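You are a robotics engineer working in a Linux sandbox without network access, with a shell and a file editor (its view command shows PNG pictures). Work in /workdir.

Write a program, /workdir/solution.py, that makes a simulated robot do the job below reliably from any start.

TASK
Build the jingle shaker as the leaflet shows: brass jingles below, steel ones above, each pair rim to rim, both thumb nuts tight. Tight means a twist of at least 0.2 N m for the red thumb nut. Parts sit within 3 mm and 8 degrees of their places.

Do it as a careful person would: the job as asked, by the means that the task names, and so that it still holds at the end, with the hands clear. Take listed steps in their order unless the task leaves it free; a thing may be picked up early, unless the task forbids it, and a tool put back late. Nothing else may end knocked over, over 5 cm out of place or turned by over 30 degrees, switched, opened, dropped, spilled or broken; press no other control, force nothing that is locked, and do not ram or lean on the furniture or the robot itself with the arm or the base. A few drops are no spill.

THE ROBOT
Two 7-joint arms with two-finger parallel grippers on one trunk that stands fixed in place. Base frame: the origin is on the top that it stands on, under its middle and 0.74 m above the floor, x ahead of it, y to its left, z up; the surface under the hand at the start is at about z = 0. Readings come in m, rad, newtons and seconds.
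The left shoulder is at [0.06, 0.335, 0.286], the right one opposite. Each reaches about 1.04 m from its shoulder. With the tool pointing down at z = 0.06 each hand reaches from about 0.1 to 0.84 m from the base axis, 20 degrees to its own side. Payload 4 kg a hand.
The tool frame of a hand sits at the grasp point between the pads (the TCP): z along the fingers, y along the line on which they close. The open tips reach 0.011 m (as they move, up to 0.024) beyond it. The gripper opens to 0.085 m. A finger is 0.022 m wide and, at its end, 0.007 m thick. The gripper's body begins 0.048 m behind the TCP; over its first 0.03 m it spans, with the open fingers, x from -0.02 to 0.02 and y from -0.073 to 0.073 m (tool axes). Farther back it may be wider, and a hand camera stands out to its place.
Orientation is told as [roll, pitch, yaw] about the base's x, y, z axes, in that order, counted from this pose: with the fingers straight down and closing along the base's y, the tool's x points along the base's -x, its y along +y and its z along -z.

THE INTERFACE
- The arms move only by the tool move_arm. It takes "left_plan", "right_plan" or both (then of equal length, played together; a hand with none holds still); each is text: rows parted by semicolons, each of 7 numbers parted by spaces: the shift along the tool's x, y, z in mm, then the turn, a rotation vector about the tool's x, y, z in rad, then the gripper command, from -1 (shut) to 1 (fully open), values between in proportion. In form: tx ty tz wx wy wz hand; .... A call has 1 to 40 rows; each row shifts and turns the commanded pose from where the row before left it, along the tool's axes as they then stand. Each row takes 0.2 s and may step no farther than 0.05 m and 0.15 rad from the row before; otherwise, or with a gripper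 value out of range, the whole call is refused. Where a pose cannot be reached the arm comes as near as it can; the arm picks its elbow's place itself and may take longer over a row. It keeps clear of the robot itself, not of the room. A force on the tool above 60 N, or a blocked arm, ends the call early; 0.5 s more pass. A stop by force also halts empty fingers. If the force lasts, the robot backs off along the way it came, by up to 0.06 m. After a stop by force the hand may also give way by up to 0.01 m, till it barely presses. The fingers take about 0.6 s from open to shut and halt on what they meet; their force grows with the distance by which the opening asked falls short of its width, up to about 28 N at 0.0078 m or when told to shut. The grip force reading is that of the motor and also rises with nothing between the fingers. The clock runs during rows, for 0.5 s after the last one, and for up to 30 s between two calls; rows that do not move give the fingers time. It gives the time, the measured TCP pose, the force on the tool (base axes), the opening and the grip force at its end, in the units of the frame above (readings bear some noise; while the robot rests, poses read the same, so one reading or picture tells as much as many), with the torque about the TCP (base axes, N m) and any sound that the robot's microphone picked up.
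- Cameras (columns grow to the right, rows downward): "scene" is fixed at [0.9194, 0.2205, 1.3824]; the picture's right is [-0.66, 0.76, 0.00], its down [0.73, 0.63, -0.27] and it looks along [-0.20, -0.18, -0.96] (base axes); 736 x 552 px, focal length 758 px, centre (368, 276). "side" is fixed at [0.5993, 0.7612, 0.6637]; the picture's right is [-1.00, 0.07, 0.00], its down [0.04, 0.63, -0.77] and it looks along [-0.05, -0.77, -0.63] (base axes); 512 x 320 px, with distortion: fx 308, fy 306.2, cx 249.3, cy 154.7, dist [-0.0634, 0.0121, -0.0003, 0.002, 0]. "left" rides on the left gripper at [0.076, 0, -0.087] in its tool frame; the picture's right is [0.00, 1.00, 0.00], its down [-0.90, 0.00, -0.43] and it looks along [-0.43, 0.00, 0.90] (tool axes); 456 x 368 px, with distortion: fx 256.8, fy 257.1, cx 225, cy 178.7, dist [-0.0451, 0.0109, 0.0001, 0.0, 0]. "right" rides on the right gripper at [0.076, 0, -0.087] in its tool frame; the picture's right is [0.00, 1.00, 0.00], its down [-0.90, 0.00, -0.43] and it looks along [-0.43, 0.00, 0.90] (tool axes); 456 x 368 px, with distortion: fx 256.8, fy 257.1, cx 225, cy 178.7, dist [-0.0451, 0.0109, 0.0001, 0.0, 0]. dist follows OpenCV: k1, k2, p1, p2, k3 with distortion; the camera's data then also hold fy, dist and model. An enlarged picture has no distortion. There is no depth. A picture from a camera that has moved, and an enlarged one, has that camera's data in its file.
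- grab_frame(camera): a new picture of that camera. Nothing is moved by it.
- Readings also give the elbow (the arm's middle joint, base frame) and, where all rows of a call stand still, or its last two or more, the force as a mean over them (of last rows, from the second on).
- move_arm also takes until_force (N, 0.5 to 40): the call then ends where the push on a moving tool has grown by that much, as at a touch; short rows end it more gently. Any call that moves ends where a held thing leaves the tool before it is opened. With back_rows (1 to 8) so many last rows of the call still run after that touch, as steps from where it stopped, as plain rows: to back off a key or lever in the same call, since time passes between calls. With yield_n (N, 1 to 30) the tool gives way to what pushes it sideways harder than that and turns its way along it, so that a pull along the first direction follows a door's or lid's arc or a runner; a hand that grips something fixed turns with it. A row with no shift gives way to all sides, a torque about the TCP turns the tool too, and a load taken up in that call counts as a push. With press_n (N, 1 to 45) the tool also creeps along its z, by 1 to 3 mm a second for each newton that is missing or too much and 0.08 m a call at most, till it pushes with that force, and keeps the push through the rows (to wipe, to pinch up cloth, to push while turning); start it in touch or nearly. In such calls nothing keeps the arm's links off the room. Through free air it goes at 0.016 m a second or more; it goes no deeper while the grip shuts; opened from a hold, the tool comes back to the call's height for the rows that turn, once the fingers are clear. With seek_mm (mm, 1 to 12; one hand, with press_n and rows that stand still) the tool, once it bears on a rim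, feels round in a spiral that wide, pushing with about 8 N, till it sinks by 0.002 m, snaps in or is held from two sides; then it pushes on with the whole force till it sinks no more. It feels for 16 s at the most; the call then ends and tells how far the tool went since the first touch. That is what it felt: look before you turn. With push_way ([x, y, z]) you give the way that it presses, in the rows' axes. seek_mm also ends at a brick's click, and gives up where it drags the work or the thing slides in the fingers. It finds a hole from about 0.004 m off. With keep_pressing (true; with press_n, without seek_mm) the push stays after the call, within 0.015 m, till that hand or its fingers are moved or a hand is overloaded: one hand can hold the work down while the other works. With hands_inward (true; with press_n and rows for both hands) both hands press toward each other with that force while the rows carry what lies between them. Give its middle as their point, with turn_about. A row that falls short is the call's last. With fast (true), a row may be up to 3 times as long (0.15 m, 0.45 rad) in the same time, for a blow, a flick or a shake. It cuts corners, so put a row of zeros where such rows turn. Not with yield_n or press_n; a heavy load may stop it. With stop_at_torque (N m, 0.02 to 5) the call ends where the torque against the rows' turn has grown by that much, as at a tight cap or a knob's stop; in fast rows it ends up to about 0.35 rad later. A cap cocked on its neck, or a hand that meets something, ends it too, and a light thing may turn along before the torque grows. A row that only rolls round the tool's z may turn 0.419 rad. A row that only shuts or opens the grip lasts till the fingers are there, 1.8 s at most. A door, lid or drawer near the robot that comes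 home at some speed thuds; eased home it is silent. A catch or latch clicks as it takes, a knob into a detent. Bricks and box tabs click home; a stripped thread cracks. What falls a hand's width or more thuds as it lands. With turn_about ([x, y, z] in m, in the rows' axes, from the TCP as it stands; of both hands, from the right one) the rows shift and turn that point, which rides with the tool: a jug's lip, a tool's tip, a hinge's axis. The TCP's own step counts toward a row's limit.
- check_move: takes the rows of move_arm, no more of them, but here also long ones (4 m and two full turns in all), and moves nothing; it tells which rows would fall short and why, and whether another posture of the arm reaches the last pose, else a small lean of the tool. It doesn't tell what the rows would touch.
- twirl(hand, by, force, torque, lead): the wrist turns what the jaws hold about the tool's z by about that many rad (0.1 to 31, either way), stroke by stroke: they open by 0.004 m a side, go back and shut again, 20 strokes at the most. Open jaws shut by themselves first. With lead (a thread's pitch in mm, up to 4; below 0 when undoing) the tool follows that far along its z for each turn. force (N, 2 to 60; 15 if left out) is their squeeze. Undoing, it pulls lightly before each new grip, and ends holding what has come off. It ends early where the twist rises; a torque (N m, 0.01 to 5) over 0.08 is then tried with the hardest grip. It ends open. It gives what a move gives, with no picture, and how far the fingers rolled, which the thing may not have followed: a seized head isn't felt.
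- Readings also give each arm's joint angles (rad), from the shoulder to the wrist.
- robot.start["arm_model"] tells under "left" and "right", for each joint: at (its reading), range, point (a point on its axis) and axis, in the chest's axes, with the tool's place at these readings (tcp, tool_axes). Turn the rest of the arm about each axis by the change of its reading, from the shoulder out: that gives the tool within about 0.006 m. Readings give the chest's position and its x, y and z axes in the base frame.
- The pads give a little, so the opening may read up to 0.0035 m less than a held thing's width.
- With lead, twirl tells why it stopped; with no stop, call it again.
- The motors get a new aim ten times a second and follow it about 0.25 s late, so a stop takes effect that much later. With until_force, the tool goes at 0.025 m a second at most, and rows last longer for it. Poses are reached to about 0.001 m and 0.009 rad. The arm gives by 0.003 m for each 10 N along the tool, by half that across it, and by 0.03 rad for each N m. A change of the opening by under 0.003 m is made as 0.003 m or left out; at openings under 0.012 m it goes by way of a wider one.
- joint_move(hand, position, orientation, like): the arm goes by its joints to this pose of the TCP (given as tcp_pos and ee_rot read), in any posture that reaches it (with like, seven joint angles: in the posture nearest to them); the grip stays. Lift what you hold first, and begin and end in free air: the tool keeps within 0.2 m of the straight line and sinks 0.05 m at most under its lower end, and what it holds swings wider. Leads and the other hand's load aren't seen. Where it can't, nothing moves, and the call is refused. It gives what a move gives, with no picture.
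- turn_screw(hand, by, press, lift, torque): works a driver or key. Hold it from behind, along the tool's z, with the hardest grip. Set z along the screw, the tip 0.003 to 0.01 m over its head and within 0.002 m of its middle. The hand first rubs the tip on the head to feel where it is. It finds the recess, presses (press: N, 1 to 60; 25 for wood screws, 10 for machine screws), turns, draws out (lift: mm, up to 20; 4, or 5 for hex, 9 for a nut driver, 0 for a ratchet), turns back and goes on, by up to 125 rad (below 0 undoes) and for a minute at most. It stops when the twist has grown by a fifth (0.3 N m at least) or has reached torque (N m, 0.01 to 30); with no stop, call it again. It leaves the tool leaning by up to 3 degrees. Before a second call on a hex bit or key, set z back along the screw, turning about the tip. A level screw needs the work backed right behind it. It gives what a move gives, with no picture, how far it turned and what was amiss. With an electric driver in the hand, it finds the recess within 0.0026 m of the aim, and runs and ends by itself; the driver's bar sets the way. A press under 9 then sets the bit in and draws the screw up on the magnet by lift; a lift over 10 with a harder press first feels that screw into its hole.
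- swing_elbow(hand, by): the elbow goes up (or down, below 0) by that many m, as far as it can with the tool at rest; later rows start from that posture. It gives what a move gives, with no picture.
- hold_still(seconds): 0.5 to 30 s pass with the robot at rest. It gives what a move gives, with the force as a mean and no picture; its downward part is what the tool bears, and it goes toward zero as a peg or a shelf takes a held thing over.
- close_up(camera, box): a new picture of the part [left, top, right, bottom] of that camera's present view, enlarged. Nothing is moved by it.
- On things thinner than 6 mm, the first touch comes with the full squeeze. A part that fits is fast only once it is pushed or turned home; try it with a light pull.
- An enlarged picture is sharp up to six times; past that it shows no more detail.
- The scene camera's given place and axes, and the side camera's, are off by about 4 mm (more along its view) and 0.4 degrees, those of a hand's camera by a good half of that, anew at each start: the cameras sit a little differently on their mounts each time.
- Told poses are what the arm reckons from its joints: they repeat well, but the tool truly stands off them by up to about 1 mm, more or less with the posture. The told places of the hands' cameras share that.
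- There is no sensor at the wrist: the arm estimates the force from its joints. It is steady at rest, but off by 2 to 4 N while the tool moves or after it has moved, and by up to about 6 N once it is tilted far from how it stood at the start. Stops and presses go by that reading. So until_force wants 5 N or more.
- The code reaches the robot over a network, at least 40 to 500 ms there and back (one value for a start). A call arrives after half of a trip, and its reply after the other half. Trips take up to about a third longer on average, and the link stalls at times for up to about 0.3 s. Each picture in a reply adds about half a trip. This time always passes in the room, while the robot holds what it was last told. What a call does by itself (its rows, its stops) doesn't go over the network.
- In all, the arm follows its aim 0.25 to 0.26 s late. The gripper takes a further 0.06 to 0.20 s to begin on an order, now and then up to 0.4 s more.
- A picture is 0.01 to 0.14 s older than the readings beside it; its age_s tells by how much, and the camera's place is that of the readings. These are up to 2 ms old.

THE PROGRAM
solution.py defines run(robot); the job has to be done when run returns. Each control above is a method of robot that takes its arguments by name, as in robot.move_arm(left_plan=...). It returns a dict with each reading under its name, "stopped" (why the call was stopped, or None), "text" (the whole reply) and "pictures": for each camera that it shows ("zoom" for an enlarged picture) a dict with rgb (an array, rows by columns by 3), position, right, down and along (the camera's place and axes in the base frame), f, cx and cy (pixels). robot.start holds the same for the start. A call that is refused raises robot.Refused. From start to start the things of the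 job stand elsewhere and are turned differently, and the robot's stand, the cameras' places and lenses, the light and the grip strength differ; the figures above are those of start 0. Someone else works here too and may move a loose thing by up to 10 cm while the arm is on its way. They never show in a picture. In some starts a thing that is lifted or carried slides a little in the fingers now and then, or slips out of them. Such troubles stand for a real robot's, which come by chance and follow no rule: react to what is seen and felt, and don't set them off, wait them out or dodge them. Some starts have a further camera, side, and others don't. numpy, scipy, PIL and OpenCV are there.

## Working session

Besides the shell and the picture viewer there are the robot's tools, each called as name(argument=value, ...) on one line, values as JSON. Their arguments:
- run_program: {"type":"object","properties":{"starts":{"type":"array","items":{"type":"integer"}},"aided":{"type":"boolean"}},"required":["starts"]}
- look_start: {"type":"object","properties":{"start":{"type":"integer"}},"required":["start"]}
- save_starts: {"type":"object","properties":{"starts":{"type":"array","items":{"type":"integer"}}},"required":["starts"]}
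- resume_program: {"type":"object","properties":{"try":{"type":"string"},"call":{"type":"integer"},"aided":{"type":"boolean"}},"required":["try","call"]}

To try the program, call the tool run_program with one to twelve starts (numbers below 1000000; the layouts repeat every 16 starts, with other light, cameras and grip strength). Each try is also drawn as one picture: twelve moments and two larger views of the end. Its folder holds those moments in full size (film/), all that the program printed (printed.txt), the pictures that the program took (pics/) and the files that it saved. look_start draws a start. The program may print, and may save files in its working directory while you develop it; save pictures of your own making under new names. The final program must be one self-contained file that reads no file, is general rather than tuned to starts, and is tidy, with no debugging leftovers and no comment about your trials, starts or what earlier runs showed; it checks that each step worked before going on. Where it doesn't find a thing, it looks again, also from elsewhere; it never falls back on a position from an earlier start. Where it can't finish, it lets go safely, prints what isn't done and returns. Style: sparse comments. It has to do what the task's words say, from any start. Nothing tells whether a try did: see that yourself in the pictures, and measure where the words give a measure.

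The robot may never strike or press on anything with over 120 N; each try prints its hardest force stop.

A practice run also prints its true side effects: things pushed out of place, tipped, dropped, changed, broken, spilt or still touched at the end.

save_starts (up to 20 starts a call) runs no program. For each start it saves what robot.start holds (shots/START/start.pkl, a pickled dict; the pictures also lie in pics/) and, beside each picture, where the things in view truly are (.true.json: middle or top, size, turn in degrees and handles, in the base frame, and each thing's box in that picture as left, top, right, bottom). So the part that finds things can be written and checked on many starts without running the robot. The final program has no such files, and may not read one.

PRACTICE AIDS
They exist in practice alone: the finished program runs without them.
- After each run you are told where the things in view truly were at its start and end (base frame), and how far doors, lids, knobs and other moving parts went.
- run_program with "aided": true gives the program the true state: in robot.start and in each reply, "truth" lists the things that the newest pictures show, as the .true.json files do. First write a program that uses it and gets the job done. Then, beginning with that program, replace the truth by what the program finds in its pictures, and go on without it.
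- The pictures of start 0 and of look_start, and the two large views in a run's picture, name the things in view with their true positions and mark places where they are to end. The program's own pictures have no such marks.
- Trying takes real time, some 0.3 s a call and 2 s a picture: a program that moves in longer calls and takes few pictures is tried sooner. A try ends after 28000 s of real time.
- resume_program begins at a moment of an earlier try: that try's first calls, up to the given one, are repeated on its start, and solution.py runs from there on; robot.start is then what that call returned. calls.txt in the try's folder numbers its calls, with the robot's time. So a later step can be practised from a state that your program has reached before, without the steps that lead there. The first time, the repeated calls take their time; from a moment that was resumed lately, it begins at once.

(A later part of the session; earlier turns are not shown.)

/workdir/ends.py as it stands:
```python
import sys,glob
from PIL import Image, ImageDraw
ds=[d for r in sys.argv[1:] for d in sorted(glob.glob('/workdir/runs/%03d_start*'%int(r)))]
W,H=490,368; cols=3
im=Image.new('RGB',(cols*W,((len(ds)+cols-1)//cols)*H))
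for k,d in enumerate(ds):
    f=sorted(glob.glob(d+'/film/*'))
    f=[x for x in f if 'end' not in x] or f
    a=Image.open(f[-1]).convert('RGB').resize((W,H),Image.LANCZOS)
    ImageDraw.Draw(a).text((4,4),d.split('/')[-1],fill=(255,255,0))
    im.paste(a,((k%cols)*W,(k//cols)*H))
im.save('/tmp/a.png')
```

View /tmp/a.png

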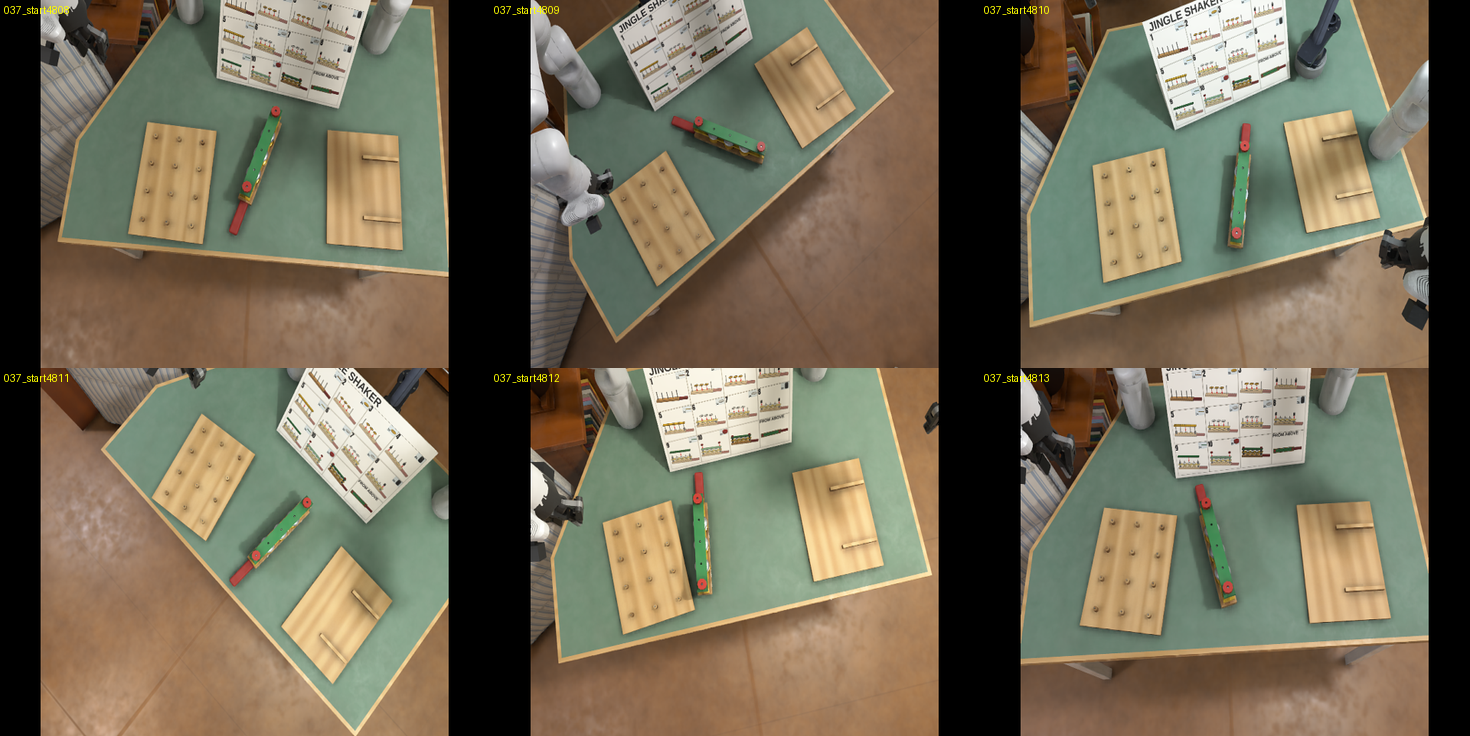

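run_program(starts=[4814,4815,4816,4817,4818,4819])

```text
start 4814: the program ran to its end; ended at 1460 s after 894 calls; force stops 0; side effects: none; picture: runs/038_start4814/film.png
truly, at the start (base frame, m): shaker frame middle [0.539, 0.029, 0.051], turned 9.0 degrees; brass jingle middle [0.653, -0.408, 0.025], turned 172.0 degrees; brass jingle middle [0.663, -0.333, 0.025], turned 172.0 degrees; brass jingle middle [0.673, -0.258, 0.025], turned 172.0 degrees; brass jingle middle [0.577, -0.398, 0.021], turned 172.0 degrees; brass jingle middle [0.587, -0.323, 0.021], turned 172.0 degrees; brass jingle middle [0.597, -0.248, 0.021], turned 172.0 degrees; shaker spacer middle [0.625, 0.145, 0.013], turned 23.0 degrees; shaker spacer middle [0.678, 0.286, 0.01], turned -88.0 degrees; yellow shaker rail middle [0.495, 0.379, 0.026], turned -176.0 degrees; steel jingle middle [0.502, -0.388, 0.025], turned 172.0 degrees; steel jingle middle [0.512, -0.313, 0.025], turned 172.0 degrees; steel jingle middle [0.522, -0.238, 0.025], turned 172.0 degrees; steel jingle middle [0.427, -0.378, 0.021], turned 172.0 degrees; steel jingle middle [0.437, -0.303, 0.021], turned 172.0 degrees; steel jingle middle [0.447, -0.228, 0.021], turned 172.0 degrees
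truly, at the end (base frame, m): shaker frame middle [0.543, 0.029, 0.051], turned 7.0 degrees; brass jingle middle [0.554, 0.03, 0.021], turned 178.0 degrees; brass jingle middle [0.499, 0.023, 0.021], turned 162.0 degrees; brass jingle middle [0.442, 0.016, 0.021], turned 163.0 degrees; brass jingle middle [0.554, 0.031, 0.026], turned 161.0 degrees; brass jingle middle [0.499, 0.022, 0.026], turned 168.0 degrees; brass jingle middle [0.442, 0.016, 0.026], turned 164.0 degrees; shaker spacer middle [0.606, 0.036, 0.031], turned 14.0 degrees; shaker spacer middle [0.605, 0.037, 0.067], turned -96.0 degrees; yellow shaker rail middle [0.498, 0.023, 0.049], turned -173.0 degrees; steel jingle middle [0.554, 0.031, 0.057], turned 165.0 degrees; steel jingle middle [0.498, 0.024, 0.057], turned 163.0 degrees; steel jingle middle [0.443, 0.016, 0.057], turned 164.0 degrees; steel jingle middle [0.554, 0.03, 0.062], turned 160.0 degrees; steel jingle middle [0.498, 0.023, 0.062], turned 165.0 degrees; steel jingle middle [0.443, 0.016, 0.062], turned 164.0 degrees
Setback: the spacer is not where it was
The shaker is built and both nuts are tight.

start 4815: the program ran to its end; ended at 1294 s after 842 calls; force stops 0; side effects: none; picture: runs/038_start4815/film.png
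truly, at the start (base frame, m): shaker frame middle [0.512, -0.043, 0.051], turned 168.0 degrees; brass jingle middle [0.639, -0.527, 0.025], turned 167.0 degrees; brass jingle middle [0.656, -0.453, 0.025], turned 167.0 degrees; brass jingle middle [0.673, -0.378, 0.025], turned 167.0 degrees; brass jingle middle [0.565, -0.51, 0.021], turned 167.0 degrees; brass jingle middle [0.582, -0.436, 0.021], turned 167.0 degrees; brass jingle middle [0.599, -0.361, 0.021], turned 167.0 degrees; shaker spacer middle [0.583, 0.086, 0.013], turned 72.0 degrees; shaker spacer middle [0.677, 0.147, 0.022], turned 5.0 degrees; yellow shaker rail middle [0.519, 0.249, 0.026], turned -177.0 degrees; steel jingle middle [0.491, -0.493, 0.025], turned 167.0 degrees; steel jingle middle [0.508, -0.419, 0.025], turned 167.0 degrees; steel jingle middle [0.525, -0.344, 0.025], turned 167.0 degrees; steel jingle middle [0.417, -0.476, 0.021], turned 167.0 degrees; steel jingle middle [0.434, -0.402, 0.021], turned 167.0 degrees; steel jingle middle [0.451, -0.328, 0.021], turned 167.0 degrees
truly, at the end (base frame, m): shaker frame middle [0.514, -0.044, 0.051], turned 166.0 degrees; brass jingle middle [0.613, -0.069, 0.021], turned 167.0 degrees; brass jingle middle [0.559, -0.056, 0.021], turned 170.0 degrees; brass jingle middle [0.505, -0.042, 0.021], turned 171.0 degrees; brass jingle middle [0.559, -0.055, 0.026], turned 169.0 degrees; brass jingle middle [0.614, -0.068, 0.026], turned 178.0 degrees; brass jingle middle [0.504, -0.043, 0.026], turned 162.0 degrees; shaker spacer middle [0.663, -0.08, 0.031], turned 60.0 degrees; shaker spacer middle [0.663, -0.08, 0.067], turned 7.0 degrees; yellow shaker rail middle [0.559, -0.055, 0.049], turned 166.0 degrees; steel jingle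 middle [0.504, -0.042, 0.057], turned 166.0 degrees; steel jingle middle [0.559, -0.055, 0.057], turned 168.0 degrees; steel jingle middle [0.613, -0.068, 0.057], turned 169.0 degrees; steel jingle middle [0.504, -0.043, 0.062], turned -179.0 degrees; steel jingle middle [0.558, -0.055, 0.062], turned 169.0 degrees; steel jingle middle [0.613, -0.069, 0.062], turned 169.0 degrees
The shaker is built and both nuts are tight.

start 4816: the program ran to its end; ended at 1535 s after 879 calls; force stops 0; side effects: none; picture: runs/038_start4816/film.png
truly, at the start (base frame, m): shaker frame middle [0.533, -0.05, 0.051], turned -34.0 degrees; brass jingle middle [0.696, -0.418, 0.025], turned -178.0 degrees; brass jingle middle [0.693, -0.342, 0.025], turned -178.0 degrees; brass jingle middle [0.69, -0.266, 0.025], turned -178.0 degrees; brass jingle middle [0.62, -0.421, 0.021], turned -178.0 degrees; brass jingle middle [0.617, -0.345, 0.021], turned -178.0 degrees; brass jingle middle [0.614, -0.269, 0.021], turned -178.0 degrees; shaker spacer middle [0.548, 0.11, 0.013], turned 4.0 degrees; shaker spacer middle [0.622, 0.263, 0.022], turned -174.0 degrees; yellow shaker rail middle [0.507, 0.308, 0.026], turned -174.0 degrees; steel jingle middle [0.544, -0.424, 0.025], turned -178.0 degrees; steel jingle middle [0.541, -0.348, 0.025], turned -178.0 degrees; steel jingle middle [0.538, -0.272, 0.025], turned -178.0 degrees; steel jingle middle [0.468, -0.427, 0.021], turned -178.0 degrees; steel jingle middle [0.465, -0.351, 0.021], turned -178.0 degrees; steel jingle middle [0.462, -0.275, 0.021], turned -178.0 degrees
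truly, at the end (base frame, m): shaker frame middle [0.534, -0.05, 0.051], turned -35.0 degrees; brass jingle middle [0.544, -0.057, 0.021], turned 178.0 degrees; brass jingle middle [0.498, -0.025, 0.021], turned 178.0 degrees; brass jingle middle [0.451, 0.007, 0.021], turned 179.0 degrees; brass jingle middle [0.543, -0.056, 0.026], turned 178.0 degrees; brass jingle middle [0.497, -0.024, 0.026], turned 177.0 degrees; brass jingle middle [0.451, 0.006, 0.026], turned 175.0 degrees; shaker spacer middle [0.408, 0.036, 0.031], turned -1.0 degrees; shaker spacer middle [0.409, 0.036, 0.067], turned -176.0 degrees; yellow shaker rail middle [0.498, -0.025, 0.049], turned 145.0 degrees; steel jingle middle [0.544, -0.057, 0.057], turned 178.0 degrees; steel jingle middle [0.497, -0.025, 0.057], turned 178.0 degrees; steel jingle middle [0.451, 0.007, 0.057], turned 178.0 degrees; steel jingle middle [0.544, -0.057, 0.062], turned 176.0 degrees; steel jingle middle [0.497, -0.025, 0.062], turned -177.0 degrees; steel jingle middle [0.451, 0.006, 0.062], turned 178.0 degrees
The shaker is built and both nuts are tight.

start 4817: the program ran to its end; ended at 1460 s after 888 calls; force stops 0; side effects: none; picture: runs/038_start4817/film.png
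truly, at the start (base frame, m): shaker frame middle [0.494, -0.003, 0.051], turned -160.0 degrees; brass jingle middle [0.649, -0.476, 0.025], turned 172.0 degrees; brass jingle middle [0.66, -0.401, 0.025], turned 172.0 degrees; brass jingle middle [0.671, -0.326, 0.025], turned 172.0 degrees; brass jingle middle [0.574, -0.465, 0.021], turned 172.0 degrees; brass jingle middle [0.585, -0.39, 0.021], turned 172.0 degrees; brass jingle middle [0.596, -0.315, 0.021], turned 172.0 degrees; shaker spacer middle [0.604, 0.183, 0.022], turned 101.0 degrees; shaker spacer middle [0.667, 0.229, 0.022], turned 72.0 degrees; yellow shaker rail middle [0.512, 0.291, 0.026], turned -179.0 degrees; steel jingle middle [0.499, -0.455, 0.025], turned 172.0 degrees; steel jingle middle [0.51, -0.379, 0.025], turned 172.0 degrees; steel jingle middle [0.521, -0.304, 0.025], turned 172.0 degrees; steel jingle middle [0.424, -0.444, 0.021], turned 172.0 degrees; steel jingle middle [0.434, -0.369, 0.021], turned 172.0 degrees; steel jingle middle [0.445, -0.293, 0.021], turned 172.0 degrees
truly, at the end (base frame, m): shaker frame middle [0.496, -0.003, 0.051], turned -161.0 degrees; brass jingle middle [0.485, -0.007, 0.021], turned 177.0 degrees; brass jingle middle [0.538, 0.011, 0.021], turned 173.0 degrees; brass jingle middle [0.59, 0.029, 0.021], turned 173.0 degrees; brass jingle middle [0.485, -0.007, 0.026], turned 177.0 degrees; brass jingle middle [0.538, 0.011, 0.026], turned 178.0 degrees; brass jingle middle [0.592, 0.029, 0.026], turned 179.0 degrees; shaker spacer middle [0.435, -0.023, 0.031], turned 105.0 degrees; shaker spacer middle [0.64, 0.046, 0.067], turned 77.0 degrees; yellow shaker rail middle [0.538, 0.012, 0.049], turned -162.0 degrees; steel jingle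 middle [0.484, -0.007, 0.057], turned 177.0 degrees; steel jingle middle [0.537, 0.012, 0.057], turned 175.0 degrees; steel jingle middle [0.591, 0.029, 0.057], turned 174.0 degrees; steel jingle middle [0.485, -0.007, 0.062], turned 175.0 degrees; steel jingle middle [0.537, 0.012, 0.062], turned 175.0 degrees; steel jingle middle [0.59, 0.029, 0.062], turned 174.0 degrees
Setback: stopped in row 6 (left hand): the held thing left the tool; the commanded pose is now the measured one
The shaker is built and both nuts are tight.

start 4818: the program ran to its end; ended at 1559 s after 887 calls; force stops 0; side effects: none; picture: runs/038_start4818/film.png
truly, at the start (base frame, m): shaker frame middle [0.488, -0.049, 0.051], turned 93.0 degrees; brass jingle middle [0.669, -0.439, 0.025], turned 179.0 degrees; brass jingle middle [0.67, -0.363, 0.025], turned 179.0 degrees; brass jingle middle [0.67, -0.287, 0.025], turned 179.0 degrees; brass jingle middle [0.593, -0.438, 0.021], turned 179.0 degrees; brass jingle middle [0.594, -0.362, 0.021], turned 179.0 degrees; brass jingle middle [0.594, -0.286, 0.021], turned 179.0 degrees; shaker spacer middle [0.648, 0.065, 0.013], turned 114.0 degrees; shaker spacer middle [0.7, 0.336, 0.01], turned 97.0 degrees; yellow shaker rail middle [0.521, 0.293, 0.026], turned -176.0 degrees; steel jingle middle [0.517, -0.437, 0.025], turned 179.0 degrees; steel jingle middle [0.518, -0.361, 0.025], turned 179.0 degrees; steel jingle middle [0.518, -0.285, 0.025], turned 179.0 degrees; steel jingle middle [0.441, -0.436, 0.021], turned 179.0 degrees; steel jingle middle [0.442, -0.36, 0.021], turned 179.0 degrees; steel jingle middle [0.442, -0.284, 0.021], turned 179.0 degrees
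truly, at the end (base frame, m): shaker frame middle [0.489, -0.048, 0.051], turned 92.0 degrees; brass jingle middle [0.49, -0.037, 0.021], turned -133.0 degrees; brass jingle middle [0.492, -0.093, 0.021], turned 137.0 degrees; brass jingle middle [0.494, -0.149, 0.021], turned 152.0 degrees; brass jingle middle [0.489, -0.036, 0.026], turned 152.0 degrees; brass jingle middle [0.491, -0.093, 0.026], turned 152.0 degrees; brass jingle middle [0.494, -0.148, 0.026], turned 152.0 degrees; shaker spacer middle [0.487, 0.016, 0.031], turned 102.0 degrees; shaker spacer middle [0.487, 0.015, 0.067], turned 16.0 degrees; yellow shaker rail middle [0.492, -0.093, 0.049], turned 92.0 degrees; steel jingle middle [0.489, -0.036, 0.057], turned 152.0 degrees; steel jingle middle [0.491, -0.093, 0.057], turned 137.0 degrees; steel jingle middle [0.494, -0.149, 0.057], turned 151.0 degrees; steel jingle middle [0.488, -0.037, 0.062], turned 167.0 degrees; steel jingle middle [0.491, -0.093, 0.062], turned -178.0 degrees; steel jingle middle [0.494, -0.148, 0.062], turned 152.0 degrees
The shaker is built and both nuts are tight.

start 4819: the program ran to its end; ended at 1385 s after 908 calls; force stops 0; side effects: none; picture: runs/038_start4819/film.png
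truly, at the start (base frame, m): shaker frame middle [0.456, -0.059, 0.051], turned 171.0 degrees; brass jingle middle [0.569, -0.421, 0.025], turned 171.0 degrees; brass jingle middle [0.581, -0.346, 0.025], turned 171.0 degrees; brass jingle middle [0.594, -0.271, 0.025], turned 171.0 degrees; brass jingle middle [0.494, -0.409, 0.021], turned 171.0 degrees; brass jingle middle [0.506, -0.334, 0.021], turned 171.0 degrees; brass jingle middle [0.519, -0.259, 0.021], turned 171.0 degrees; shaker spacer middle [0.588, 0.114, 0.013], turned -113.0 degrees; shaker spacer middle [0.655, 0.215, 0.022], turned -39.0 degrees; yellow shaker rail middle [0.529, 0.305, 0.026], turned 175.0 degrees; steel jingle middle [0.419, -0.396, 0.025], turned 171.0 degrees; steel jingle middle [0.431, -0.321, 0.025], turned 171.0 degrees; steel jingle middle [0.444, -0.246, 0.025], turned 171.0 degrees; steel jingle middle [0.344, -0.384, 0.021], turned 171.0 degrees; steel jingle middle [0.356, -0.309, 0.021], turned 171.0 degrees; steel jingle middle [0.369, -0.234, 0.021], turned 171.0 degrees
truly, at the end (base frame, m): shaker frame middle [0.457, -0.059, 0.051], turned 172.0 degrees; brass jingle middle [0.445, -0.057, 0.021], turned 177.0 degrees; brass jingle middle [0.501, -0.065, 0.021], turned 177.0 degrees; brass jingle middle [0.556, -0.073, 0.021], turned -179.0 degrees; brass jingle middle [0.446, -0.057, 0.026], turned 172.0 degrees; brass jingle middle [0.5, -0.065, 0.026], turned 176.0 degrees; brass jingle middle [0.557, -0.074, 0.026], turned 163.0 degrees; shaker spacer middle [0.394, -0.049, 0.031], turned -143.0 degrees; shaker spacer middle [0.395, -0.049, 0.067], turned -48.0 degrees; yellow shaker rail middle [0.502, -0.065, 0.049], turned 172.0 degrees;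 steel jingle middle [0.446, -0.056, 0.057], turned 175.0 degrees; steel jingle middle [0.501, -0.065, 0.057], turned 176.0 degrees; steel jingle middle [0.557, -0.074, 0.057], turned 168.0 degrees; steel jingle middle [0.446, -0.056, 0.062], turned 175.0 degrees; steel jingle middle [0.502, -0.065, 0.062], turned 176.0 degrees; steel jingle middle [0.556, -0.073, 0.062], turned 176.0 degrees
The shaker is built and both nuts are tight.
```

```bash
cd /workdir; python ends.py 38; cmp solution.py final_v9.py && echo same; cmp solution.py runs/038_start4819/solution.py && echo same_as_run
python - <<'EOF'
import glob,re
from PIL import Image, ImageDraw
ds=sorted(glob.glob('/workdir/runs/03[78]_start*'))
W,H=304,245
im=Image.new('RGB',(4*W,3*H))
for k,d in enumerate(ds):
    f=sorted(glob.glob(d+'/pics/*_zoom.png'),key=lambda x:int(x.split('/')[-1].split('_')[0]))[-1]
    a=Image.open(f).convert('RGB').resize((W,H),Image.LANCZOS)
    ImageDraw.Draw(a).text((4,4),d[-4:],fill=(255,255,0))
    im.paste(a,((k%4)*W,(k//4)*H))
im.save('/tmp/b.png')
EOF
```

```text
same
same_as_run
```

View /tmp/a.png

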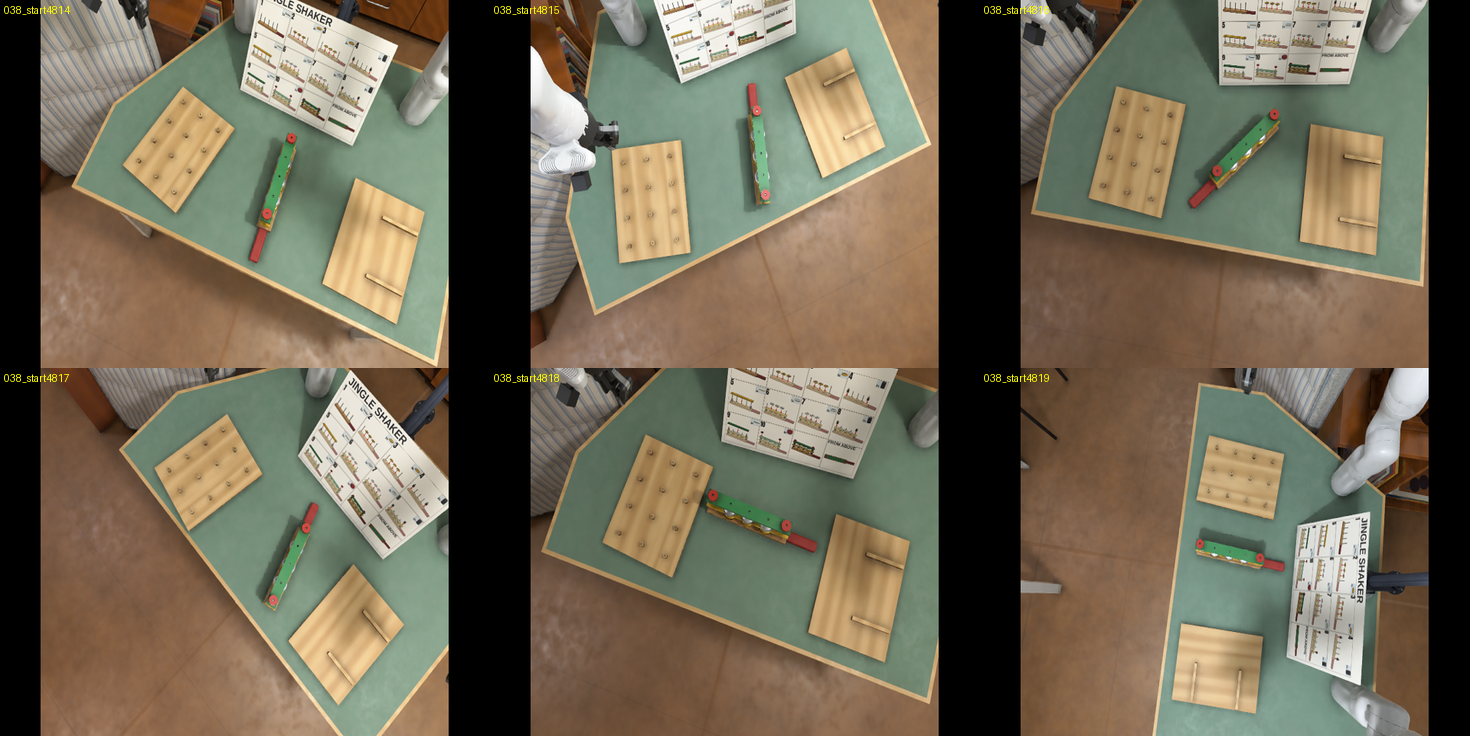

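View /tmp/b.png

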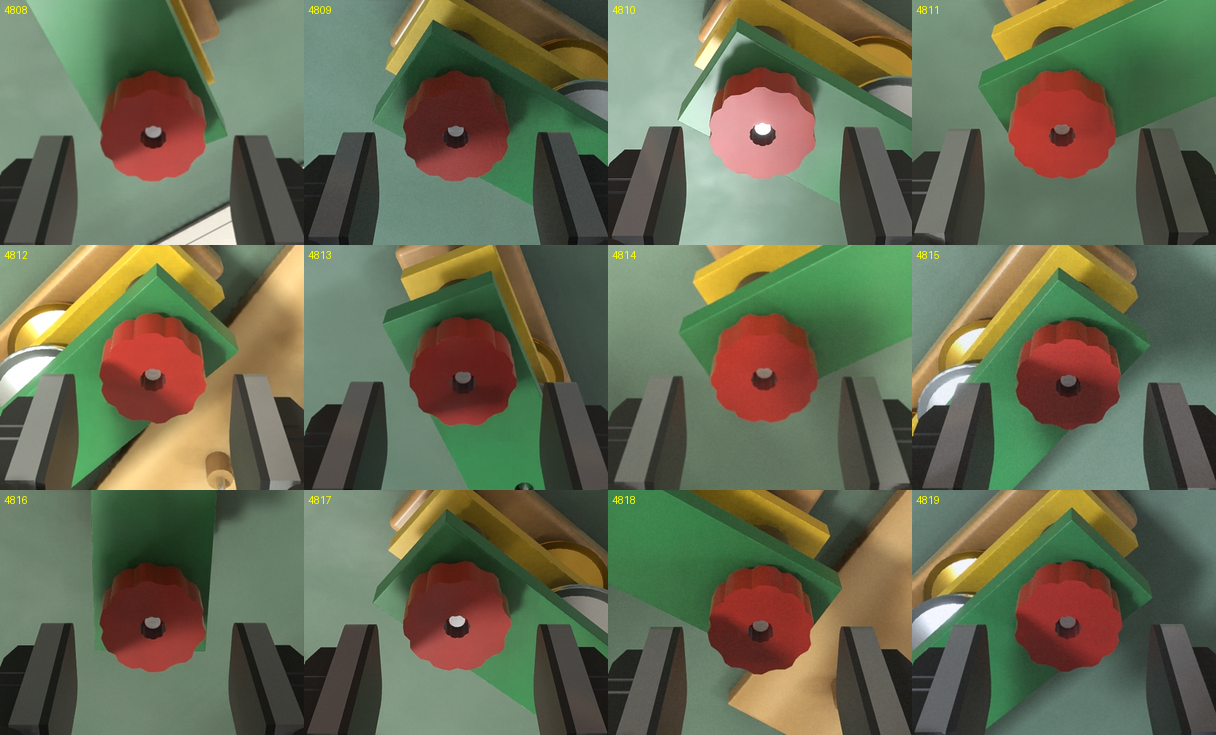

